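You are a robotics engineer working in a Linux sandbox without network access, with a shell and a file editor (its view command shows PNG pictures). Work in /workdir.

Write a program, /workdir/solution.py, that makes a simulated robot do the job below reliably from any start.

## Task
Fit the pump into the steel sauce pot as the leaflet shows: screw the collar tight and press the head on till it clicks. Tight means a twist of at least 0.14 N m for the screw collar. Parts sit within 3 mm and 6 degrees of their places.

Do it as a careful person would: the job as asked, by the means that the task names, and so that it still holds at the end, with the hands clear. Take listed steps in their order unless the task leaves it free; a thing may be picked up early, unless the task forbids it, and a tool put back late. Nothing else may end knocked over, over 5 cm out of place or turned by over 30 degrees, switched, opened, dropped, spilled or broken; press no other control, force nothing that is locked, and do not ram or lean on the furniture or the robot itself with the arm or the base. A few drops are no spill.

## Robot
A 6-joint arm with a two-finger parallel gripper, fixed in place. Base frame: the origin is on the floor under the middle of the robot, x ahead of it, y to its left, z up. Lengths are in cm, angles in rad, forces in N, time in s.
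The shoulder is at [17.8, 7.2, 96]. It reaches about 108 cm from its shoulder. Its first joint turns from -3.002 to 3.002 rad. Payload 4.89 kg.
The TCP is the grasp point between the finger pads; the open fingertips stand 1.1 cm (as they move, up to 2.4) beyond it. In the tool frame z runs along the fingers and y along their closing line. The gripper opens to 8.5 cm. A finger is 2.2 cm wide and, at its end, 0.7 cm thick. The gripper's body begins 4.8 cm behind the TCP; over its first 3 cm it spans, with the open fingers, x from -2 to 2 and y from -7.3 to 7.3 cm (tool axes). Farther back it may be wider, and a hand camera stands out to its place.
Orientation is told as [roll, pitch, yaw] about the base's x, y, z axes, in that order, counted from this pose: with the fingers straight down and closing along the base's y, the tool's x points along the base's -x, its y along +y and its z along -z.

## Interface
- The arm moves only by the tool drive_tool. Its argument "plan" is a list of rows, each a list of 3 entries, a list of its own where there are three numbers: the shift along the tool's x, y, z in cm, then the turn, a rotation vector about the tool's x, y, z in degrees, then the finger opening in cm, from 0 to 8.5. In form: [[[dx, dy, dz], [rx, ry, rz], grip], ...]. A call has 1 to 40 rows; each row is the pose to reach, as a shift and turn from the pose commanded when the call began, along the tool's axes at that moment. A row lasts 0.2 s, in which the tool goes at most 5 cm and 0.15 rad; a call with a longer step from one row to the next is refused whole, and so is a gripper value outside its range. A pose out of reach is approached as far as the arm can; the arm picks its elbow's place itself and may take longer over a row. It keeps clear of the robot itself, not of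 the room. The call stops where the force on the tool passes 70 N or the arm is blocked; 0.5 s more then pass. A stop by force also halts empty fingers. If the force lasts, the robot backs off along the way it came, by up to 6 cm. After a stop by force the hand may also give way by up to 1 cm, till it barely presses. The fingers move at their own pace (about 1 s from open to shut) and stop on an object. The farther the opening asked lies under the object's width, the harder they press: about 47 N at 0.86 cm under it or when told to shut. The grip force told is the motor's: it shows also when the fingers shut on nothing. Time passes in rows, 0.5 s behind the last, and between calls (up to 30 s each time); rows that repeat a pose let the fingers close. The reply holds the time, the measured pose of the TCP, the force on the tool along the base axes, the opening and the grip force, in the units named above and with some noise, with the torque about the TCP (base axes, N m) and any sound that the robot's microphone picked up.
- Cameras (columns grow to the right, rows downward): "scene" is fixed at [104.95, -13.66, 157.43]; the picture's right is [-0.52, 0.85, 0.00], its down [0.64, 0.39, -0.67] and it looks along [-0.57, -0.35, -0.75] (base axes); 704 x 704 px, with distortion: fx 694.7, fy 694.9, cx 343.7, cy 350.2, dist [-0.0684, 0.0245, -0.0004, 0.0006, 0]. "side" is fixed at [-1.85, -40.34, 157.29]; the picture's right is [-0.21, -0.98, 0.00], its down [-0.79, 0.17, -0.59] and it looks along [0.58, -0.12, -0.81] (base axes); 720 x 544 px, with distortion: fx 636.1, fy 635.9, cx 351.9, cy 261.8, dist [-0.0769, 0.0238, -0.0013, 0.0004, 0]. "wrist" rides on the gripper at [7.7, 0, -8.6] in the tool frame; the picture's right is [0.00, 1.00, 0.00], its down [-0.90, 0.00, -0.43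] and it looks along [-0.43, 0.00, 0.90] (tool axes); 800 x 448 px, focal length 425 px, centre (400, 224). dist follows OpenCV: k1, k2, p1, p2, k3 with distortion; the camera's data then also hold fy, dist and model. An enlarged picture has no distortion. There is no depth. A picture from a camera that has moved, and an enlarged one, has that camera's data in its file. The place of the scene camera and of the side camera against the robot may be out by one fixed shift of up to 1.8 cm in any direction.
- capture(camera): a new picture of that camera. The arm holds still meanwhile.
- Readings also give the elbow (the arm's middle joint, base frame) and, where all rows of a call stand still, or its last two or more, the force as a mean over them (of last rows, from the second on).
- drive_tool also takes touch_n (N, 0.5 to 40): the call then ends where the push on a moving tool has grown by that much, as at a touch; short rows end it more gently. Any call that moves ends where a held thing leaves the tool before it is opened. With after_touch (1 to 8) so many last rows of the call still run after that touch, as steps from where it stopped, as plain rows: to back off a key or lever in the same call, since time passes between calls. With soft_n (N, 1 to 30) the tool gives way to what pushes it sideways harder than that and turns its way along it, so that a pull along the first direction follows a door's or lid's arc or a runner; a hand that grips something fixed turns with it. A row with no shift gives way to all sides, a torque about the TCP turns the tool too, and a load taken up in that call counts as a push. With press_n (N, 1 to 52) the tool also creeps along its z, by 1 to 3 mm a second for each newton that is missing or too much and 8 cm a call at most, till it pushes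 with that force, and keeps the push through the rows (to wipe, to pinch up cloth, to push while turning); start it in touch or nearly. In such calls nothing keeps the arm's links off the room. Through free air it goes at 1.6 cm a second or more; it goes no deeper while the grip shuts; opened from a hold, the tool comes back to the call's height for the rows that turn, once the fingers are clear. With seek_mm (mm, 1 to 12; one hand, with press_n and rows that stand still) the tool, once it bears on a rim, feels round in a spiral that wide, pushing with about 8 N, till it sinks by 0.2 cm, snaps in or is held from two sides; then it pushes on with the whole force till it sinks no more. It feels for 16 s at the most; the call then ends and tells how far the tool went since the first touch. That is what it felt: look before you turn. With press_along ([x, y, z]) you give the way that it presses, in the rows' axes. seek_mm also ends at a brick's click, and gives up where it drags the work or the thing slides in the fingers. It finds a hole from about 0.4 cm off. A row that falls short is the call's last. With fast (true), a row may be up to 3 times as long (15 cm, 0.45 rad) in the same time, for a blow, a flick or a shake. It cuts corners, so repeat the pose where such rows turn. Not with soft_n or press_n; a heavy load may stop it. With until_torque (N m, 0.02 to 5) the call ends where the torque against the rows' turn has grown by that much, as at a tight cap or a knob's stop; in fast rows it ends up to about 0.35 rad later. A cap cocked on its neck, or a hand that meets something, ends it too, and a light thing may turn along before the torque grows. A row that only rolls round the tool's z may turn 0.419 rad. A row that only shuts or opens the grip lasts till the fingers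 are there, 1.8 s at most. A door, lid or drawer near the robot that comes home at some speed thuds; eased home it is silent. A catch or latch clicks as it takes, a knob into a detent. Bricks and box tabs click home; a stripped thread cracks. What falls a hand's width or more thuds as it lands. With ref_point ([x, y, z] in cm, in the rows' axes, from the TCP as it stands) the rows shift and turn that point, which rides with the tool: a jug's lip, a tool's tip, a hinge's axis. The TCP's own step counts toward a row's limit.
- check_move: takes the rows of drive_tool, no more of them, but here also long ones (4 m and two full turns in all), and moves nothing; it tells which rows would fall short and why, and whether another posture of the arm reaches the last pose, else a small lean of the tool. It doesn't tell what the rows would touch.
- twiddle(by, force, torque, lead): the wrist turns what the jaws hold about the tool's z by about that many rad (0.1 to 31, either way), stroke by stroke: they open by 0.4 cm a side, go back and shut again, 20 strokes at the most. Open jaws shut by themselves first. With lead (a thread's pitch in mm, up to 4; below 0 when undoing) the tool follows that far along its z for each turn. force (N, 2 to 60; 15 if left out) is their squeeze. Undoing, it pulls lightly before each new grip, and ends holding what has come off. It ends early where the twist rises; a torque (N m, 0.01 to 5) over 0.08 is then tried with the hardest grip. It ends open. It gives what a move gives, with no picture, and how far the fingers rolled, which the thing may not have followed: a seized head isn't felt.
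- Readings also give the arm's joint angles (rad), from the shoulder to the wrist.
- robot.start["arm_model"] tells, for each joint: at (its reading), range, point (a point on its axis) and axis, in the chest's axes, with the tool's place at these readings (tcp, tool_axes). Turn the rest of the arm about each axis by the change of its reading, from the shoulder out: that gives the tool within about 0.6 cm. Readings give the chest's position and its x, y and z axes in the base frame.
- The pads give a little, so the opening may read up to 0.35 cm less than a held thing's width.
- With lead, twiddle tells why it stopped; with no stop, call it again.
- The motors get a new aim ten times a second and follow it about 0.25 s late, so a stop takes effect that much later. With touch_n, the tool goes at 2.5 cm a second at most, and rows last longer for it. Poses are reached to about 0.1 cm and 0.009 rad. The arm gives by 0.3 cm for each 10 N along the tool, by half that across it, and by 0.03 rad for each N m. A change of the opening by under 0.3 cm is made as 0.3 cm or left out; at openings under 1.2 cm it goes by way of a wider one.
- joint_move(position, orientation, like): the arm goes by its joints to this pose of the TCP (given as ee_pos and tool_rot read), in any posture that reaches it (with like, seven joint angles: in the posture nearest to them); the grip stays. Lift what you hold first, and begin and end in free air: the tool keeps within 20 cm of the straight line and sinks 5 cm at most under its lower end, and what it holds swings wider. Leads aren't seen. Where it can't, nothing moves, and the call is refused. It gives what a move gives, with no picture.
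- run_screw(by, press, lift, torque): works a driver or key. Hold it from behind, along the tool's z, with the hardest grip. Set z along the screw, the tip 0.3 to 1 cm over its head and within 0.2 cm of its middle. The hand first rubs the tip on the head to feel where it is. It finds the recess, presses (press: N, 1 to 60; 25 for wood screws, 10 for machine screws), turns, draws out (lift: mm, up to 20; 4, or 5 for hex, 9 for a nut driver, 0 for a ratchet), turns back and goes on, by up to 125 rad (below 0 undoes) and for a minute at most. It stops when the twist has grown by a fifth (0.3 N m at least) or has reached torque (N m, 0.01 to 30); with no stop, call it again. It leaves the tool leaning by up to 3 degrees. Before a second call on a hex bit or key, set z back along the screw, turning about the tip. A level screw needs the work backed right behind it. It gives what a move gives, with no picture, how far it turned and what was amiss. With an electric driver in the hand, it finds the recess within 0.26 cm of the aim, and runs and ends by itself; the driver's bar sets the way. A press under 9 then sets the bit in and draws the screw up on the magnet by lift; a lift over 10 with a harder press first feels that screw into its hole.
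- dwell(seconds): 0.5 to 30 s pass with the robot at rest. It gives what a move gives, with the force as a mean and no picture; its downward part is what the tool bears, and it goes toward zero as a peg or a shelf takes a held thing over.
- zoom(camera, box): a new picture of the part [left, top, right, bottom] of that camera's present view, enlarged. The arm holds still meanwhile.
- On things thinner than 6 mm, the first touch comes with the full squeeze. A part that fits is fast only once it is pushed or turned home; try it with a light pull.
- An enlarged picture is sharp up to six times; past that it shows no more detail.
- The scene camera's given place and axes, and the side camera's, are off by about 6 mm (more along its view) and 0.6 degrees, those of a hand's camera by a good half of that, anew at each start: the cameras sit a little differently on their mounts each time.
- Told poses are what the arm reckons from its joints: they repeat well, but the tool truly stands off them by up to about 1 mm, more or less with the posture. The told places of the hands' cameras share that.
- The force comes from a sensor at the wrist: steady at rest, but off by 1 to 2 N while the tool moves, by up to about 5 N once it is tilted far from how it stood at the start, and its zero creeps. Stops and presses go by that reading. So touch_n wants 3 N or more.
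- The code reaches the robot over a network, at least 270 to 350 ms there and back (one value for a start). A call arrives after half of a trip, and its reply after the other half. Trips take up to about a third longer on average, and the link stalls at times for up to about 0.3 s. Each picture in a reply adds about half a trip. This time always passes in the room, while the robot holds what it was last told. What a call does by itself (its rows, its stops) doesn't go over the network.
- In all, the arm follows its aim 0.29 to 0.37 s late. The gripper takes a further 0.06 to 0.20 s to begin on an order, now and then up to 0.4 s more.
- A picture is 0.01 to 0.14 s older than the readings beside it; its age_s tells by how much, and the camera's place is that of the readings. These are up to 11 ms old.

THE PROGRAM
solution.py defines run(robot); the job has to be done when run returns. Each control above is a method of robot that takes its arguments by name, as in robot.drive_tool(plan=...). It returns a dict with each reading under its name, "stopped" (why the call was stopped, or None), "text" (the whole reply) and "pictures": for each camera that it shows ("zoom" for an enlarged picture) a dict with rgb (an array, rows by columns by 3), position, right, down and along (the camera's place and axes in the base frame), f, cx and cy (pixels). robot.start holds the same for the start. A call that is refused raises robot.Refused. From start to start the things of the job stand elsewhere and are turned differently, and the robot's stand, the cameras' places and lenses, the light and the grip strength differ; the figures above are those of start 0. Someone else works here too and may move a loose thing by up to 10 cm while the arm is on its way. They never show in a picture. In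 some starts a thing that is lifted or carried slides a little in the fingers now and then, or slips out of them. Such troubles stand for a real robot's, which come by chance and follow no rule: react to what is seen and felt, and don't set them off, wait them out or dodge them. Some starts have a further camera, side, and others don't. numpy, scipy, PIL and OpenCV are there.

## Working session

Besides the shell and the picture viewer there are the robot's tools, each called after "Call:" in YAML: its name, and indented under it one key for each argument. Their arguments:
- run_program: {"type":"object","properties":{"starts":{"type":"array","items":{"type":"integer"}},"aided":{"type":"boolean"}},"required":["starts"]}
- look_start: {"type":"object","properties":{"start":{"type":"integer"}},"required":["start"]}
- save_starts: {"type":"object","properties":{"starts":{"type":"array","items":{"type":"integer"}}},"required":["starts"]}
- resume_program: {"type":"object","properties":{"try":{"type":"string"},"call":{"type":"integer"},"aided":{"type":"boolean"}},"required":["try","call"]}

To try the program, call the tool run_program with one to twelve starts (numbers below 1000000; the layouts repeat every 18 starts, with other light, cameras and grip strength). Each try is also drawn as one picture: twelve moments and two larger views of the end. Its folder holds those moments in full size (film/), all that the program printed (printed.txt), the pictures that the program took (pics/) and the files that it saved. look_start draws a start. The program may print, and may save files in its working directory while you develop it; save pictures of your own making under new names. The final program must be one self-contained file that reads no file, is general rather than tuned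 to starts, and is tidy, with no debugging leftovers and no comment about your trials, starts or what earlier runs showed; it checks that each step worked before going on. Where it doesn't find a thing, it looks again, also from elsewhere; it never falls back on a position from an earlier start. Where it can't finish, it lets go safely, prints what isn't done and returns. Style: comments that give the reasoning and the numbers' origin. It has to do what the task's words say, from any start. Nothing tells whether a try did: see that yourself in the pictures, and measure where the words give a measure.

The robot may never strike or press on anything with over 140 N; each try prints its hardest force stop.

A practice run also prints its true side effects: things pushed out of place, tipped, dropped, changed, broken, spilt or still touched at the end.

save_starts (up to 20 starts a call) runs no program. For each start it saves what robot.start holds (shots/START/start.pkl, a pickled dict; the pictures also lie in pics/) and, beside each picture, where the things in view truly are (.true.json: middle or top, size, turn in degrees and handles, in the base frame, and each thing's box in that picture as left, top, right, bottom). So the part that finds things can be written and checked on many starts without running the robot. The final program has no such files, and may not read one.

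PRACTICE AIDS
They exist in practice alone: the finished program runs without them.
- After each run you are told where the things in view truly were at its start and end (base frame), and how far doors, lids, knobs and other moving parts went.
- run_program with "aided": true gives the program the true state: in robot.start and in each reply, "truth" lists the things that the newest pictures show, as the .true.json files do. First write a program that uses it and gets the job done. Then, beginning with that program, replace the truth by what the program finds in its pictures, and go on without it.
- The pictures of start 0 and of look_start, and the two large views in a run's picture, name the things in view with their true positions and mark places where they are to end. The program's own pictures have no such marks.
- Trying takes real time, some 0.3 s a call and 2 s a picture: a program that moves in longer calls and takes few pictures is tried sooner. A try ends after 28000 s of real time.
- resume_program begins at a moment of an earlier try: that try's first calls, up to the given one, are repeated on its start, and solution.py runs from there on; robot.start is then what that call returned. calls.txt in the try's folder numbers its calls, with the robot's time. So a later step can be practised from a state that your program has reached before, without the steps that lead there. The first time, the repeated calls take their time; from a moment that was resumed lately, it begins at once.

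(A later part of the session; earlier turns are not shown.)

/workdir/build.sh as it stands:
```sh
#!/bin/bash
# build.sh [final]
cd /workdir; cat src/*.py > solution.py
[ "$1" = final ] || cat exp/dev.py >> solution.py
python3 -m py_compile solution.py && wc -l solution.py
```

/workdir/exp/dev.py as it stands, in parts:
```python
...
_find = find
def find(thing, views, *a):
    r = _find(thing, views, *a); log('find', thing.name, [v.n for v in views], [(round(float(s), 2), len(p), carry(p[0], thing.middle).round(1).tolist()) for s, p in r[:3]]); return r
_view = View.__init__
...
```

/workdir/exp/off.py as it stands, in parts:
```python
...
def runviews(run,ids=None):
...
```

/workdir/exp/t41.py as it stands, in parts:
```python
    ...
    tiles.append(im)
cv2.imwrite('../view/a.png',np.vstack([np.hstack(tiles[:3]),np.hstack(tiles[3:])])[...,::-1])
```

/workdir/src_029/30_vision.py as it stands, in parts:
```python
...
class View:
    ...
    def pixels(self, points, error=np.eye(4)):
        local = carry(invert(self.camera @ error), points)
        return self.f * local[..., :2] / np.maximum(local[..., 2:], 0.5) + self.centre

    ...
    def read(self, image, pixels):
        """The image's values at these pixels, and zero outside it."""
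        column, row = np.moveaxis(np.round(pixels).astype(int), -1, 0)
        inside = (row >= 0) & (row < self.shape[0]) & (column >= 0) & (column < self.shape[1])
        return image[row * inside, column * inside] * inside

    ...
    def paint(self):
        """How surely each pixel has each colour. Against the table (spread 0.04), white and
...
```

Call:
resume_program:
  try: "043_start7220"
  call: 346
  aided: true

```text
start 7220: the program ran to its end; ended at 833 s after 3 calls; force stops 0; side effects: none; picture: runs/044_start7220/film.png
truly, at the start (base frame, cm): steel sauce pot middle [47.6, -43.7, 80.3], turned -177.0 degrees; pump barrel middle [76.3, -49.6, 75.3], turned 26.0 degrees; pump spring middle [51.7, -53.3, 75.8], turned -164.0 degrees; pump plunger middle [88.2, -45.1, 77.3], turned -153.0 degrees; screw collar middle [59.6, -58.6, 75.7], turned 163.0 degrees; pump head middle [50.0, -63.1, 75.5], turned 103.0 degrees
truly, at the end (base frame, cm): steel sauce pot middle [47.6, -43.7, 80.3], turned -178.0 degrees; pump plunger middle [47.6, -43.7, 89.1], turned 134.0 degrees; screw collar middle [47.6, -43.7, 87.0], turned 155.0 degrees; pump head middle [47.5, -41.4, 92.9], turned -177.0 degrees; pump parts stand middle [74.7, -59.8, 76.2], turned 166.0 degrees
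{'pump barrel': ([47.6, -43.6, 82.6], 0), 'pump plunger': ([47.6, -43.7, 89.1], 0), 'screw collar': ([47.6, -43.7, 87.0], 0), 'pump head': ([47.5, -41.4, 92.9], 0), 'pump parts stand': ([74.7, -59.8, 76.2], 0)}
```

```bash
cd /workdir && ./build.sh final && cmp solution.py runs/043_start7220/solution.py && echo same
```

```text
2412 solution.py
same
```

```bash
cd /workdir && python3 - <<'E'
import glob,json
from PIL import Image,ImageDraw
S=[7203,7205,7207,7213,7215,7216,7217,7218,7220,7222,7223]
W=Image.new('RGB',(13*130,len(S)*120))
for r,s in enumerate(S):
    d=glob.glob(f'runs/04[23]_start{s}')[0]
    calls=[l.split()[-1] for l in open(d+'/calls.txt')]
    pics=sorted(p for p in glob.glob(d+'/pics/*.png') if not p.split('/')[-1].startswith('000'))
    idx=[i for i,c in enumerate(calls) if c!='drive_tool']; assert len(idx)==len(pics)
    col=0
    for k,(i,p) in enumerate(zip(idx,pics)):
        nxt=(idx[k+1] if k+1<len(idx) else len(calls))-i-1
        if calls[i]=='capture' and 3<=nxt<25 and col<13:
            im=Image.open(p).convert('RGB').crop((190,20,610,408)).resize((130,120)); ImageDraw.Draw(im).text((2,2),f'{s} c{i+1} +{nxt}',fill='yellow'); W.paste(im,(col*130,r*120)); col+=1
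W.save('view/a.png')
E
```

```text
(no output)
```

View /workdir/view/a.png

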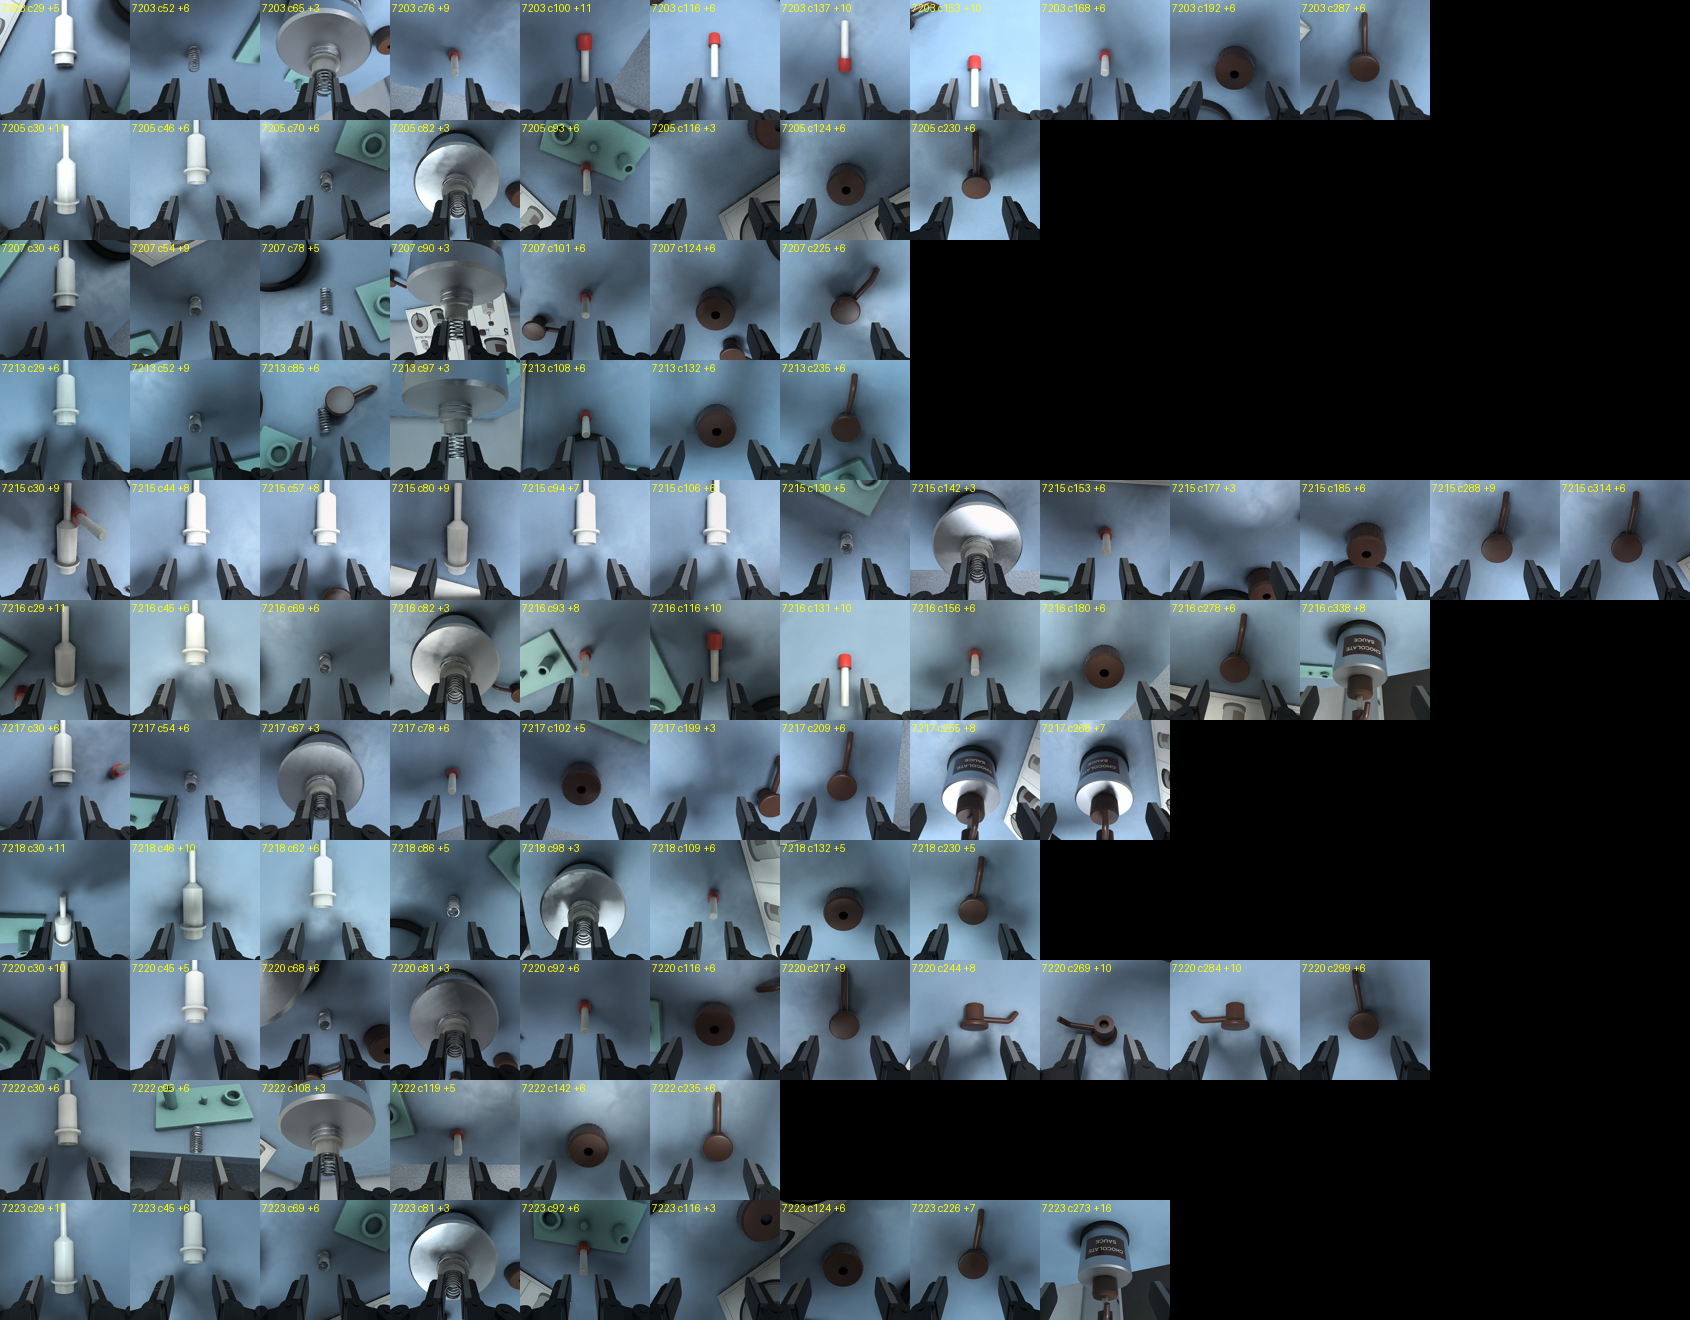

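```bash
cd /workdir && cat > solution.py <<'E'
def run(robot):
    print([(t["name"], t["centre"], t["tilt"]) for t in robot.capture(camera="wrist")["truth"] if "spring" in t["name"]])
E
```

```text
(no output)
```

Call:
resume_program:
  try: "043_start7220"
  call: 123
  aided: true

```text
start 7220: the program ran to its end; ended at 319 s after 1 calls; force stops 0; side effects: sp collar is still touched; picture: runs/045_start7220/film.png
truly, at the start (base frame, cm): steel sauce pot middle [47.6, -43.7, 80.3], turned -177.0 degrees; pump barrel middle [76.3, -49.6, 75.3], turned 26.0 degrees; pump spring middle [51.7, -53.3, 75.8], turned -164.0 degrees; pump plunger middle [88.2, -45.1, 77.3], turned -153.0 degrees; screw collar middle [59.6, -58.6, 75.7], turned 163.0 degrees; pump head middle [50.0, -63.1, 75.5], turned 103.0 degrees
truly, at the end (base frame, cm): steel sauce pot middle [47.6, -43.7, 80.3], turned -177.0 degrees; pump barrel middle [47.7, -43.7, 82.6], turned -5.0 degrees; pump plunger middle [47.7, -43.7, 89.1], turned 129.0 degrees; screw collar middle [55.2, -46.2, 95.2], turned 133.0 degrees; pump head middle [50.0, -63.1, 75.5], turned 103.0 degrees; pump parts stand middle [74.7, -59.8, 76.2], turned 166.0 degrees; leaflet middle [47.9, -85.0, 87.3], turned -179.0 degrees
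[('pump spring', [47.7, -43.7, 84.0], 0)]
```

```bash
cd /workdir && ./build.sh
```

```text
2493 solution.py
```

Call:
run_program:
  starts: [7222]
  aided: true

```text
start 7222: the program ran to its end; ended at 208 s after 75 calls; force stops 0; side effects: none; picture: runs/046_start7222/film.png
truly, at the start (base frame, cm): steel sauce pot middle [45.4, -48.5, 80.3], turned -113.0 degrees; pump barrel middle [80.9, -46.7, 75.3], turned -135.0 degrees; pump spring middle [62.4, -26.8, 74.8], turned -176.0 degrees; pump plunger middle [47.3, -31.1, 77.3], turned 8.0 degrees; screw collar middle [32.3, -38.0, 75.7], turned 136.0 degrees; pump head middle [18.4, -51.2, 75.5], turned -77.0 degrees; fountain crown middle [-13.5, -51.8, 75.3], turned 0.0 degrees
truly, at the end (base frame, cm): steel sauce pot middle [45.4, -48.5, 80.3], turned -113.0 degrees; pump barrel middle [45.5, -48.5, 82.6], turned 98.0 degrees; pump spring middle [62.4, -26.8, 74.8], turned -176.0 degrees; pump plunger middle [47.3, -31.1, 77.3], turned 8.0 degrees; screw collar middle [32.3, -38.0, 75.7], turned 136.0 degrees; pump head middle [18.4, -51.2, 75.5], turned -77.0 degrees; pump parts stand middle [62.1, -33.6, 76.2], turned -169.0 degrees; leaflet middle [43.1, -81.2, 87.3], turned 176.0 degrees
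c36 barrel slipped out of fingers; c75 find() got an unexpected keyword; any(self.examine(part, guess) for guess in guesses):
           ~~~~~~~~~~~~^^^^^^^^^^^^^
  File "solution.py", line 2434, in g
    r = f(self, *a, **k)
  File "solution.py", line 1831, in examine
    found = (self.search_near(part, centre, views)
             ~~~~~~~~~~~~~~~~^^^^^^^^^^^^^^^^^^^^^
  File "solution.py", line 1821, in search_near
    return find(thing, views, room.table + POT_SHOULDER, on_shoulder, (), on_steel=True)
TypeError: find() got an unexpected keyword argument 'on_steel'

end 208s pics 27 cpu 42
```

```bash
cd /workdir && ./build.sh final && d=$(ls -d runs/*_start7222 | tail -1) && grep -E "find spring|examine spring|survey|fit spring|take spring" $d/log.txt | sed -E 's/moved \[[^]]*\]//; s/ +/ /g' | cut -c1-140 | awk '/fit spring/{n++; if(n>2) next} !/fit spring/{n=0} {print}' | head -50
```

```text
2412 solution.py
[57s c24] find spring [1, 2, 3, 4, 5] [(0.56, 2, [-14.1, -50.1, 75.8]), (0.54, 2, [-13.3, -53.8, 75.8]), (0.51, 1, [-15.4, -73.8, 74.8])]
[57s c24] fit spring v[1, 2, 3, 4, 5] q0.52 w2 <[-14.13 -50.01 73.99] tilt0.0 yaw0> TRUE err [-76.53 -23.21 0.99] tilt 90 
[57s c24] fit spring v[1, 2, 3, 4, 5] q0.41 w-14 <[-17.13 -50.32 74.81] tilt90.0 yaw-174> TRUE err [-77.73 -23.34 0.01] tilt 90 
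[103s c38] > survey
[124s c48] find spring [15, 16, 17, 18, 19] [(0.56, 2, [-14.2, -50.1, 75.8]), (0.54, 2, [-13.2, -53.7, 75.8]), (0.49, 2, [47.2, -31.2, 75.8]
[124s c48] fit spring v[15, 16, 17, 18, 19] q0.51 w2 <[-14.33 -50.08 73.99] tilt0.0 yaw0> TRUE err [-76.73 -23.28 0.99] tilt 90 
[124s c48] fit spring v[15, 16, 17, 18, 19] q0.37 w-20 <[-16.89 -50.31 74.81] tilt90.0 yaw-175> TRUE err [-77.5 -23.35 0.01] tilt 90 
[204s c73] > examine spring <[ 45.39 -48.53 85.25] tilt0.0 yaw0>
```

```bash
cd /workdir && sed -i 's/^def find(thing, views, \*a):/def find(thing, views, *a, **k):/; s/_find(thing, views, \*a);/_find(thing, views, *a, **k);/' exp/dev.py && awk '/^def find\(/{f=1} /^def (template|match|stamp|score)[a-z_]*\(/{f=1} f{print} /^def find_pots/{exit}' src/30_vision.py | head -90; grep -n "^def \|^class " src/30_vision.py | tr '\n' ' ' | cut -c1-900; grep -n '"wire"' src/30_vision.py
```

```text
6:def ramp(values, low, high): 10:def blur(image, sigma): 14:def disc(diameter): 19:def sample(image, pixels): 25:def fill(shape, outlines): 34:def camera_pose(picture): 38:class Eye: 60:class View: 162:def find_pots(views, shoulder_heights, around, span): 186:def seeds_of(thing, views, maps, height, allowed): 206:def match_at(thing, views, maps, seed, table, rest): 238:def colour_maps(thing, views, height, known, on_steel): 251:def find(thing, views, level, allowed, known, on_steel=False): 273:def outline_of(view, hulls, spacing): 290:def edges_of(view, thing, pose, others, usable): 310:def steps_across(image, pixels, normals, reach, scale): 327:def freedom(shifts, turns=(0, 0, 0), axes=np.eye(3)): 333:class Fit: 416:def weightiest(fits): 420:def label_profiles(sightings): 437:def find_label(sightings): 
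147:            return 2 * (self.coil(point) if colour == "wire" else self.paint[colour]) - 1
148:        if colour == "wire":
154:        if thing.colours != ["wire"]:
```

```bash
cd /workdir/exp && cat > t45.py <<'E'
from world import *
eye,V,st=runviews('046_start7222',[1,2,3,4,5]); T=[]
for i in range(1,6):
    v=V[i]; p=v.pixels(np.array([62.4,-26.8,74.8])); print(i,p.round(),v.read(v.free,p))
    if v.read(v.free,p):
        M=np.array([[3,0,150-3*p[0]],[0,3,150-3*p[1]]])
        T.append(np.hstack([cv2.warpAffine(a,M,(300,300)) for a in (v.rgb,*[np.uint8(255*np.clip(v.paint[k],0,1))[...,None].repeat(3,2) for k in('wire','table')])]))
cv2.imwrite('../view/a.png',np.vstack(T)[...,::-1])
E
python t45.py
```

```text
1 [725. 130.] TrueTraceback (most recent call last):
  File "/workdir/exp/t45.py", line 7, in <module>
    T.append(np.hstack([cv2.warpAffine(a,M,(300,300)) for a in (v.rgb,*[np.uint8(255*np.clip(v.paint[k],0,1))[...,None].repeat(3,2) for k in('wire','table')])]))
                                                                                             ~~~~~~~^^^
KeyError: 'wire'
```

```bash
cd /workdir && cmp solution.py runs/043_start7220/solution.py && echo same; wc -l src/*.py solution.py; cat build.sh
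```

```text
same
     6 src/00_header.py
   179 src/10_geometry.py
   179 src/20_things.py
   452 src/30_vision.py
   200 src/40_arm.py
   297 src/50_room.py
   271 src/60_grasps.py
   333 src/70_scout.py
   495 src/80_job.py
  2412 solution.py
  4824 total
#!/bin/bash
# build.sh [final]
cd /workdir; cat src/*.py > solution.py
[ "$1" = final ] || cat exp/dev.py >> solution.py
python3 -m py_compile solution.py && wc -l solution.py
```

```bash
cd /workdir && cat src/30_vision.py
```

```text
# --------------------------------------------------------------------------------------
# Vision. Only the wrist camera measures: it can go close, and its error can be found.
# --------------------------------------------------------------------------------------

def ramp(values, low, high):
    return np.clip((values - low) / (high - low), 0, 1)


def blur(image, sigma):
    return cv2.GaussianBlur(image, (0, 0), sigma)


def disc(diameter):
    size = 2 * int(diameter / 2) + 1
    return cv2.getStructuringElement(cv2.MORPH_ELLIPSE, (size, size))


def sample(image, pixels):
    pixels = pixels.astype(np.float32)
    return cv2.remap(image, pixels[..., 0], pixels[..., 1], cv2.INTER_LINEAR,
                     borderMode=cv2.BORDER_REPLICATE)


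def fill(shape, outlines):
    """Mask of the convex hulls of these sets of pixel positions."""
    mask = np.zeros(shape, np.uint8)
    for outline in outlines:
        sixteenths = np.round(np.clip(outline, -2e4, 2e4) * 16).astype(np.int32)
        cv2.fillConvexPoly(mask, cv2.convexHull(sixteenths), 1, shift=4)
    return mask


def camera_pose(picture):
    return frame_of_axes(unit(picture["down"]), unit(picture["along"]), picture["position"])


class Eye:
    """What is known of the wrist camera: its mount, the mount's error, the table's tone."""

    def __init__(self, picture, tool):
        self.told_mount = invert(tool) @ camera_pose(picture)
        self.error = np.eye(4)
        self.f, self.shape = picture["f"], picture["rgb"].shape[:2]
        self.table_tone = np.zeros(3, np.float32)

    @property
    def mount(self):
        return self.told_mount @ self.error

    def learn_table(self, views):
        """The table is the bluest large surface; colours are judged against it, which
        takes out the light's and the camera's cast."""
        tones = np.concatenate([view.tones[::4, ::4][view.free[::4, ::4]] for view in views])
        warmth = tones[:, 0]
        bluest = np.median(warmth[warmth < np.percentile(warmth, 25)])
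        self.table_tone = np.median(tones[abs(warmth - bluest) < 0.08], 0)


class View:
    """One wrist picture. `hidden` are hulls that ride with the hand in front of the scene."""

    def __init__(self, eye, picture, tool, opening, hidden=()):
        self.eye, self.tool, self.rgb = eye, tool, picture["rgb"]
        self.told, self.f, self.shape = camera_pose(picture), picture["f"], self.rgb.shape[:2]
        self.centre = np.array([picture["cx"], picture["cy"]]) - 0.5
        fingers = self.mask([carry(tool, box.corners) for box in finger_boxes(opening)])
        self.past_fingers = cv2.dilate(fingers, disc(self.f / 50)) == 0
        self.free = self.past_fingers & (cv2.dilate(self.mask(hidden), disc(self.f / 30)) == 0)

    @property
    def camera(self):
        return self.told @ self.eye.error

    def pixels(self, points, error=np.eye(4)):
        local = carry(invert(self.camera @ error), points)
        return self.f * local[..., :2] / np.maximum(local[..., 2:], 0.5) + self.centre

    def scale(self, point):
        """Pixels for each cm at that point."""
        return self.f / max(carry(invert(self.camera), point)[2], 0.5)

    def mask(self, hulls):
        ahead = [hull[carry(invert(self.camera), hull)[:, 2] > 0.5] for hull in hulls]
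        return fill(self.shape, [self.pixels(hull) for hull in ahead if len(hull)])

    def read(self, image, pixels):
        """The image's values at these pixels, and zero outside it."""
        column, row = np.moveaxis(np.round(pixels).astype(int), -1, 0)
        inside = (row >= 0) & (row < self.shape[0]) & (column >= 0) & (column < self.shape[1])
        return image[row * inside, column * inside] * inside

    def onto_level(self, points, height):
        """Where the rays through these points meet the level at that height."""
        rays = points - self.camera[:3, 3]
        drop = (height - self.camera[2, 3]) / np.minimum(rays[..., 2:], -1e-3)
        return self.camera[:3, 3] + rays * drop

    def ground(self, pixels, height):
        local = np.c_[(pixels - self.centre) / self.f, np.ones(len(pixels))]
        return self.onto_level(carry(self.camera, local), height)

    def plan(self, image, corner, count, step):
        """The image as a map of the level through `corner`, count x count cells."""
        lens = np.array([[self.f, 0, self.centre[0]], [0, self.f, self.centre[1]], [0, 0, 1]])
        level = np.array([[step, 0, corner[0]], [0, step, corner[1]], [0, 0, corner[2]], [0, 0, 1]])
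        return cv2.warpPerspective(image, lens @ invert(self.camera)[:3] @ level, (count, count),
                                   flags=cv2.INTER_LINEAR | cv2.WARP_INVERSE_MAP)

    def tones(self):
        """Warmth (red over blue), greenness and lightness as logarithms, so that shade
        leaves the first two alone. The 12 keeps the grain of dark pixels small."""
        red, green, blue = cv2.split(np.log(blur(self.rgb.astype(np.float32), 0.8) + 12))
        return cv2.merge([red - blue, green - (red + blue) / 2, (red + green + blue) / 3])

    def paint(self):
        """How surely each pixel has each colour. Against the table (spread 0.04), white and
        steel are warmer by 0.2 to 0.3, the stand is greener by 0.17, brown is less green
        by 0.08 where it isn't nearly black, and red by over 0.2."""
        warmth, green, light = cv2.split(self.tones - self.eye.table_tone)
        other = ramp(warmth, 0.07, 0.17)
        stand, red = ramp(green, 0.06, 0.12), ramp(-green, 0.13, 0.2)
        brown = other * np.maximum(ramp(-green, 0.035, 0.065), ramp(-light, 0.5, 0.9))
        white = ramp(warmth, 0.14, 0.24) * ramp(light, -0.45, -0.1) * (1 - brown)
        return {"table": (1 - other) * (1 - stand), "green": stand, "red": red,
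                "brown": brown * (1 - red), "white": white, "steel": other}

    def coil(self, point):
        """Where there are stripes as fine as the spring's 0.4 cm pitch would be at that
        point. Closing less opening answers to them up to their outline, not to one edge."""
        kernel = disc(max(0.5 * self.scale(point), 5))
        fine = blur(np.log(self.rgb.astype(np.float32) + 30), 0.7)
        depth = (cv2.morphologyEx(fine, cv2.MORPH_CLOSE, kernel)
                 - cv2.morphologyEx(fine, cv2.MORPH_OPEN, kernel))
        return cv2.morphologyEx(ramp(depth.max(2), 0.06, 0.2), cv2.MORPH_CLOSE, kernel)

    def closed(self, point):
        """Where neither table nor stand shows, but for gaps as narrow as the spring's."""
        covered = 1 - self.paint["table"] - self.paint["green"]
        return cv2.morphologyEx(covered, cv2.MORPH_CLOSE, disc(max(0.5 * self.scale(point), 3)))

    def evidence(self, colour, point, on_steel):
        """From +1 where a pixel has that colour to -1 where it shows what things lie on."""
        if on_steel:
            return 2 * (self.coil(point) if colour == "wire" else self.paint[colour]) - 1
        if colour == "wire":
            return self.closed(point) * (1.5 + 0.5 * blur(self.coil(point), 1.5)) - 1
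        return self.paint[colour] - self.paint["table"] - self.paint["green"] * (colour != "green")

    def edge_image(self, thing, point):
        """The picture in which to look for the thing's edges; the spring's gaps are closed."""
        if thing.colours != ["wire"]:
            return self.tones * np.float32([1.3, 2.0, 0.8])
        sigma = 0.04 * self.scale(point) + 0.5
        return 0.2 * sigma * blur(cv2.merge([self.coil(point), self.closed(point)]), sigma)


# ---- Finding: outlines are matched on maps of the table, so that all views add up. ----

def find_pots(views, shoulder_heights, around, span):
    """Likely places of the pot's foot, best first: a steel disc with table all round it,
    at the height where the views agree on it."""
    step = 0.4
    count = int(2 * span / step)
    radius = norm(np.stack(np.mgrid[-18:19, -18:19], -1)) * step
    inside = (radius > POT_RADIUS - 1.3) & (radius < POT_RADIUS - 0.1)
    outside = (radius > POT_RADIUS + 0.2) & (radius < POT_RADIUS + 1.4)
    kernel = (inside / inside.sum() - outside / outside.sum()).astype(np.float32)
    scores = np.zeros((len(shoulder_heights), count, count), np.float32)
    for view in views:
        evidence = (view.paint["steel"] - 0.5) * view.free
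        for score, height in zip(scores, shoulder_heights):
            level = view.plan(evidence, np.r_[around[:2] - span, height], count, step)
            response = cv2.filter2D(level, -1, kernel)
            score += response * abs(response)
    best = scores.max(0)
    rows, columns = np.nonzero((best == ndimage.maximum_filter(best, 15)) & (best > 0.2))
    found = [(best[row, column], *(around[:2] - span + step * np.array([column, row])),
              shoulder_heights[scores[:, row, column].argmax()] - POT_SHOULDER)
             for row, column in zip(rows, columns)]
    return [np.array(place) for _, *place in sorted(found, reverse=True)]


def seeds_of(thing, views, maps, height, allowed):
    """Places on the table with a blob of the thing's main colour and about its width."""
    width = min(np.ptp(thing.corners, axis=0))
    found = []
    for view, evidence in zip(views, maps):
        sigma = 0.3 * width * view.f / (view.camera[2, 3] - height) / 2
        half = cv2.pyrDown(evidence[thing.colours[0]])
        blobs = blur(half, sigma) - blur(half, 2.5 * sigma)
        rows, columns = np.nonzero((blobs == ndimage.maximum_filter(blobs, int(4 * sigma) + 3))
                                   & (blobs > 0.25) & (blur(half, sigma) > -0.3))
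        places = view.ground(2.0 * np.c_[columns, rows], height)
        found += [(blobs[row, column], place) for row, column, place, ok
                  in zip(rows, columns, places, allowed(places)) if ok]
    seeds = []
    for _, place in sorted(found, key=lambda entry: -entry[0]):
        if all(norm(place - seed) > 0.5 * width + 0.5 for seed in seeds):
            seeds.append(place)
    return seeds[:12]


def match_at(thing, views, maps, seed, table, rest):
    """(score, pose) of the best yaw and place near the seed for this way of resting. A view
    scores 1 where the outline is filled with the right colours and bare table lies round it."""
    step = max(0.14, thing.size / 30)
    half, play = int((thing.size + 2.5) / step), int((0.4 * thing.size + 1.2) / step)
    corner = seed - step * (half + play) * np.array([1, 1, 0])
    levels = [(view, {colour: view.plan(image, corner, 2 * (half + play) + 1, step)
                      for colour, image in evidence.items()})
              for view, evidence in zip(views, maps) if view.read(view.free, view.pixels(seed))]
    # The gap keeps a thin tube or spout that lies a little off from counting against itself.
    gap, band = disc(0.16 * thing.size / step), disc((0.16 * thing.size + 1.0) / step)
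    best = (-1.0, None)
    for yaw in circle_steps(1 if thing.lathed and abs(rest[2, 2]) > 0.99 else 30) if levels else ():
        pose, total = shift(np.r_[seed[:2], table]) @ spin(yaw) @ rest, 0
        for view, level in levels:
            masks = {colour: fill((2 * half + 1,) * 2, [
                (view.onto_level(hull, seed[2]) - seed)[:, :2] / step + half
                for hull in thing.hulls(pose, colour)]) for colour in thing.colours}
            outside, score = 1 - cv2.dilate(np.max(list(masks.values()), 0), gap), 0
            for colour, mask in masks.items():
                around = cv2.dilate(mask, band) * outside
                kernel = mask / max(mask.sum(), 1) - around / max(around.sum(), 1)
                score += cv2.matchTemplate(level[colour], kernel.astype(np.float32), cv2.TM_CCORR)
            # Cubes let one clear view count for more than several doubtful ones.
            total += (score / (2 * len(masks))) ** 3
        row, column = np.unravel_index(total.argmax(), total.shape)
        if np.cbrt(total.max()) > best[0]:
            offset = step * np.array([column - play, row - play, 0])
            best = np.cbrt(total.max()), shift(offset) @ pose
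    return best


def colour_maps(thing, views, height, known, on_steel):
    """The evidence for the thing's colours in each view. What the fingers or the `known`
    things cover counts neither for nor against."""
    maps = []
    for view in views:
        covered = view.mask([hull for other in known for hull in other.hulls(other.pose)])
        usable = view.free & (cv2.dilate(covered, disc(5)) == 0)
        below = np.r_[view.camera[:2, 3], height]
        maps.append({colour: view.evidence(colour, below, on_steel) * usable
                     for colour in thing.colours})
    return maps


def find(thing, views, level, allowed, known, on_steel=False):
    """Candidates for a thing lying on that level, best first: for each place its score and
    one pose for every way of resting that matches about as well as the best."""
    height = level + min(carry(rest, thing.middle)[2] for rest in thing.rests) + 0.4
    maps = colour_maps(thing, views, height, known, on_steel)
    found = []
    for seed in seeds_of(thing, views, maps, height, allowed):
        matches = sorted((match_at(thing, views, maps, seed, level, rest) for rest in thing.rests),
                         key=lambda match: -match[0])
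        top = matches[0][0]
        if top > 0.35:
            found.append((top, [pose for score, pose in matches if score > 0.75 * top]))
    candidates = []
    for score, poses in sorted(found, key=lambda entry: -entry[0]):
        if all(norm(carry(poses[0], thing.middle) - carry(others[0], thing.middle)) > 3
               for _, others in candidates):
            candidates.append((score, poses))
    return candidates


# ---- Measuring: the model's edges are laid onto the pictures' edges. ----

def outline_of(view, hulls, spacing):
    """Points (in the room) on the outline of these convex hulls, and its picture normals."""
    pictured = [view.pixels(hull) for hull in hulls]
    points, normals = [], []
    for hull, pixels in zip(hulls, pictured):
        loop = cv2.convexHull(pixels.astype(np.float32), returnPoints=False)[:, 0]
        loop = np.r_[loop, loop[0]]
        sides = np.diff(pixels[loop], axis=0)
        run = np.r_[0, np.cumsum(norm(sides))]
        stations = np.arange(spacing / 2, run[-1], spacing)
        points.append(np.stack([np.interp(stations, run, axis) for axis in hull[loop].T], -1))
        normals.append(unit(sides[np.searchsorted(run, stations) - 1])[:, ::-1] * [1, -1])
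    points, normals = np.concatenate(points), np.concatenate(normals)
    outer = view.read(fill(view.shape, pictured), view.pixels(points) + 2.5 * normals) == 0
    return points[outer], normals[outer]


def edges_of(view, thing, pose, others, usable):
    """The outline and rims that this view can see past the thing itself and the others."""
    spacing = max(0.15, thing.size / 30)
    eye = view.camera[:3, 3]
    edges = [outline_of(view, thing.hulls(pose), spacing * view.scale(carry(pose, thing.middle)))]
    for radius, height, side in thing.rims:
        if side * (carry(invert(pose), eye)[2] - height) > 0:
            points = carry(pose, ring(radius, height, int(2 * np.pi * radius / spacing) + 16))
            pixels = view.pixels(points)
            tangents = unit(np.roll(pixels, 1, 0) - np.roll(pixels, -1, 0))
            edges.append((points, tangents[:, ::-1] * [1, -1]))
    points, normals = (np.concatenate(column) for column in zip(*edges))
    # Each line of sight is tried from 0.1 to 12 cm out, in growing steps.
    rays = points[:, None] + unit(eye - points)[:, None] * (0.1 * 1.45 ** np.arange(14))[:, None]
    seen = view.read(usable, view.pixels(points))
    for blocker, place in [(thing, pose)] + [(other, other.pose) for other in others]:
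        seen &= blocker.distance(rays, place).min(1) > -0.03
    return points[seen], normals[seen]


def steps_across(image, pixels, normals, reach, scale):
    """Along each normal, the four clearest steps in the image: offsets (cm) and weights."""
    offsets = np.arange(-int(reach * scale) - 3, int(reach * scale) + 4)
    lines = pixels[:, None] + normals[:, None] * offsets[:, None]
    along = normals[:, None, ::-1] * [1, -1]
    profile = np.mean([sample(image, lines + k * along) for k in (-1.5, 0, 1.5)], 0)
    profile = profile.reshape(*lines.shape[:2], -1)
    strength = norm(profile[:, 2:] - profile[:, :-2])
    before, here, after = strength[:, :-2], strength[:, 1:-1], strength[:, 2:]
    peaks = np.where((here >= before) & (here > after), here, 0)
    places = offsets[2:-2] + 0.5 * (before - after) / np.minimum(before - 2 * here + after, -1e-6)
    best = np.argsort(-peaks, 1)[:, :4]
    # Grain makes steps of about 0.02; a faint true edge 0.06.
    return (np.take_along_axis(places, best, 1) / scale,
            ramp(np.take_along_axis(peaks, best, 1), 0.02, 0.1))


def freedom(shifts, turns=(0, 0, 0), axes=np.eye(3)):
    """How far a pose may be off (one sigma; cm and rad) along and about these axes."""
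    columns = np.kron(np.eye(2), axes) * np.r_[shifts, turns]
    return columns[:, columns.any(0)]


class Fit:
    """The pose, near a guess, in which a thing's edges meet most edges in the views.
    quality: the share of its edges that do; weight: their number less those that don't.
    With `lens` (a freedom, too) the error of the camera's mount is fitted along."""

    def __init__(self, thing, guess, views, free, others=(), reach=0.9, pivot=None,
                 lens=np.zeros((6, 0)), held=False):
        self.thing, self.guess, self.views, self.others = thing, guess, views, others
        self.free, self.lens, self.held = free, lens, held
        self.pivot = carry(guess, thing.middle) if pivot is None else pivot
        self.images = [view.edge_image(thing, self.pivot) for view in views]
        self.state = np.zeros(free.shape[1] + lens.shape[1])
        self.random = np.random.default_rng(0)
        self.quality, self.count = 0.0, 0
        # From coarse to fine: how far edges are sought (cm), and how near they count as met.
        stages = [(reach, 0.15), (reach / 2, 0.09), (0.25, 0.05), (0.15, 0), (0.15, 0)]
        for stage, (span, tolerance) in enumerate(stages):
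            if not self.observe(span, max(tolerance, thing.fuzz)):
                break
            step = self.polish(self.search(0.5 ** stage) if stage < 2 else 0 * self.state)
            self.state += step
            support = self.support(step, 1.4).max(-1)
            self.quality, self.count = support.mean(), len(support)
        self.pose, self.error = self.poses(self.state)

    @property
    def weight(self):
        return self.count * (2 * self.quality - 1)

    def poses(self, state):
        count = self.free.shape[1]
        return (nudge(self.free @ state[:count], self.pivot) @ self.guess,
                nudge(self.lens @ state[count:], np.zeros(3)))

    def observe(self, span, tolerance):
        """Collect the steps near each edge point, and how the state moves the point."""
        pose, error = self.poses(self.state)
        varied = [self.poses(self.state + 0.01 * axis) for axis in np.eye(len(self.state))]
        rows = []
        for view, image in zip(self.views, self.images):
            usable = view.past_fingers if self.held else view.free
            points, normals = edges_of(view, self.thing, pose, self.others, usable)
            if len(points):
                scale, pixels = view.scale(self.pivot), view.pixels(points, error)
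                local = carry(invert(pose), points)
                moves = [((view.pixels(carry(moved, local), lens) - pixels) * normals).sum(1)
                         for moved, lens in varied]
                rows.append((np.stack(moves, 1) / (0.01 * scale),
                             *steps_across(image, pixels, normals, span, scale),
                             np.full((len(points), 1), max(tolerance, 0.7 / scale))))
        if sum(len(row[0]) for row in rows) < 15:
            self.quality, self.count = 0.0, 0
            return False
        self.slopes, self.offsets, self.strengths, self.tolerance = map(np.concatenate, zip(*rows))
        return True

    def support(self, steps, slack=1.0):
        misses = self.offsets - (steps @ self.slopes.T)[..., None]
        return self.strengths * np.exp(-0.5 * (misses / (slack * self.tolerance)) ** 2)

    def search(self, spread):
        """Random search that narrows on its best tenth: a wrong edge nearby can't trap it."""
        steps = self.random.normal(0, spread, (400, len(self.state)))
        steps[0] = 0
        for _ in range(6):
            gains = 0.3 * self.support(steps).max(-1).sum(-1) - 0.5 * norm(self.state + steps) ** 2
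            best = steps[np.argsort(-gains)[:40]]
            mixes = self.random.normal(0, 1.1 / np.sqrt(40), (200, 40))
            steps = np.r_[best, best[:10].mean(0) + mixes @ (best - best.mean(0))]
        return best[0]

    def polish(self, step):
        """Least squares on each point's best step; neighbours err alike, by about 0.5 mm."""
        every = np.arange(len(self.slopes))
        for _ in range(6):
            support = self.support(step, 1.3)
            chosen = support.argmax(1)
            weighted = self.slopes.T * support[every, chosen] / 0.05 ** 2
            step = np.linalg.solve(weighted @ self.slopes + np.eye(len(step)),
                                   weighted @ self.offsets[every, chosen] - self.state)
        return step


def weightiest(fits):
    return max(fits, key=lambda fit: fit.weight)


def label_profiles(sightings):
    """Round the pot's wall, degree by degree: its brownness, the step in its tones, and how
    squarely it was seen. A sighting is a view and where the pot's foot stood in it."""
    outward = heading(np.radians(np.arange(360)))
    brown, step, weight = np.zeros((3, 360))
    for view, foot in sightings:
        wall = foot + POT_RADIUS * outward + LABEL_HEIGHTS[:, None, None] * UP
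        pixels = view.pixels(wall)
        facing = (unit(view.camera[:3, 3] - wall) * outward).sum(-1)
        sight = (ramp(facing, 0.1, 0.5) * view.read(view.free, pixels)).mean(0)
        tones = sample(view.tones, pixels).mean(0)
        brown += sight * sample(view.paint["brown"], pixels).mean(0)
        step += sight * norm(np.roll(tones, 1, 0) - np.roll(tones, -1, 0))
        weight += sight
    return brown / (weight + 0.05), step / (weight + 0.05), weight


def find_label(sightings):
    """(azimuth, sure): the middle of the brown label. Its width is known, so one end that
    was well seen makes it sure. Where it wasn't seen at all, this gives the least seen side."""
    brown, step, weight = label_profiles(sightings)
    votes = np.minimum(weight, 1) * (np.minimum(brown, 0.6) - 0.3)
    scores = ndimage.uniform_filter1d(votes, 2 * LABEL_HALF_ANGLE + 1, mode="wrap")
    middles, trusts = [], []
    for side in (-1, 1):
        near = scores.argmax() + side * LABEL_HALF_ANGLE + np.arange(-5, 6)
        end = near[step[near % 360].argmax()]
        peak, beside = end + np.arange(-1, 2), side * np.arange(3, 10)
        middles.append(np.average(peak, weights=step[peak % 360] + 1e-6) - side * LABEL_HALF_ANGLE)
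        contrast = (brown[(end - beside) % 360] - brown[(end + beside) % 360]).mean()
        trusts.append(max(contrast, 1e-3) * np.clip(weight[end % 360], 1e-3, 1))
    middle = np.radians(np.average(middles, weights=np.square(trusts)))
    return middle, scores.max() > 0.06 and max(trusts) > 0.25
```

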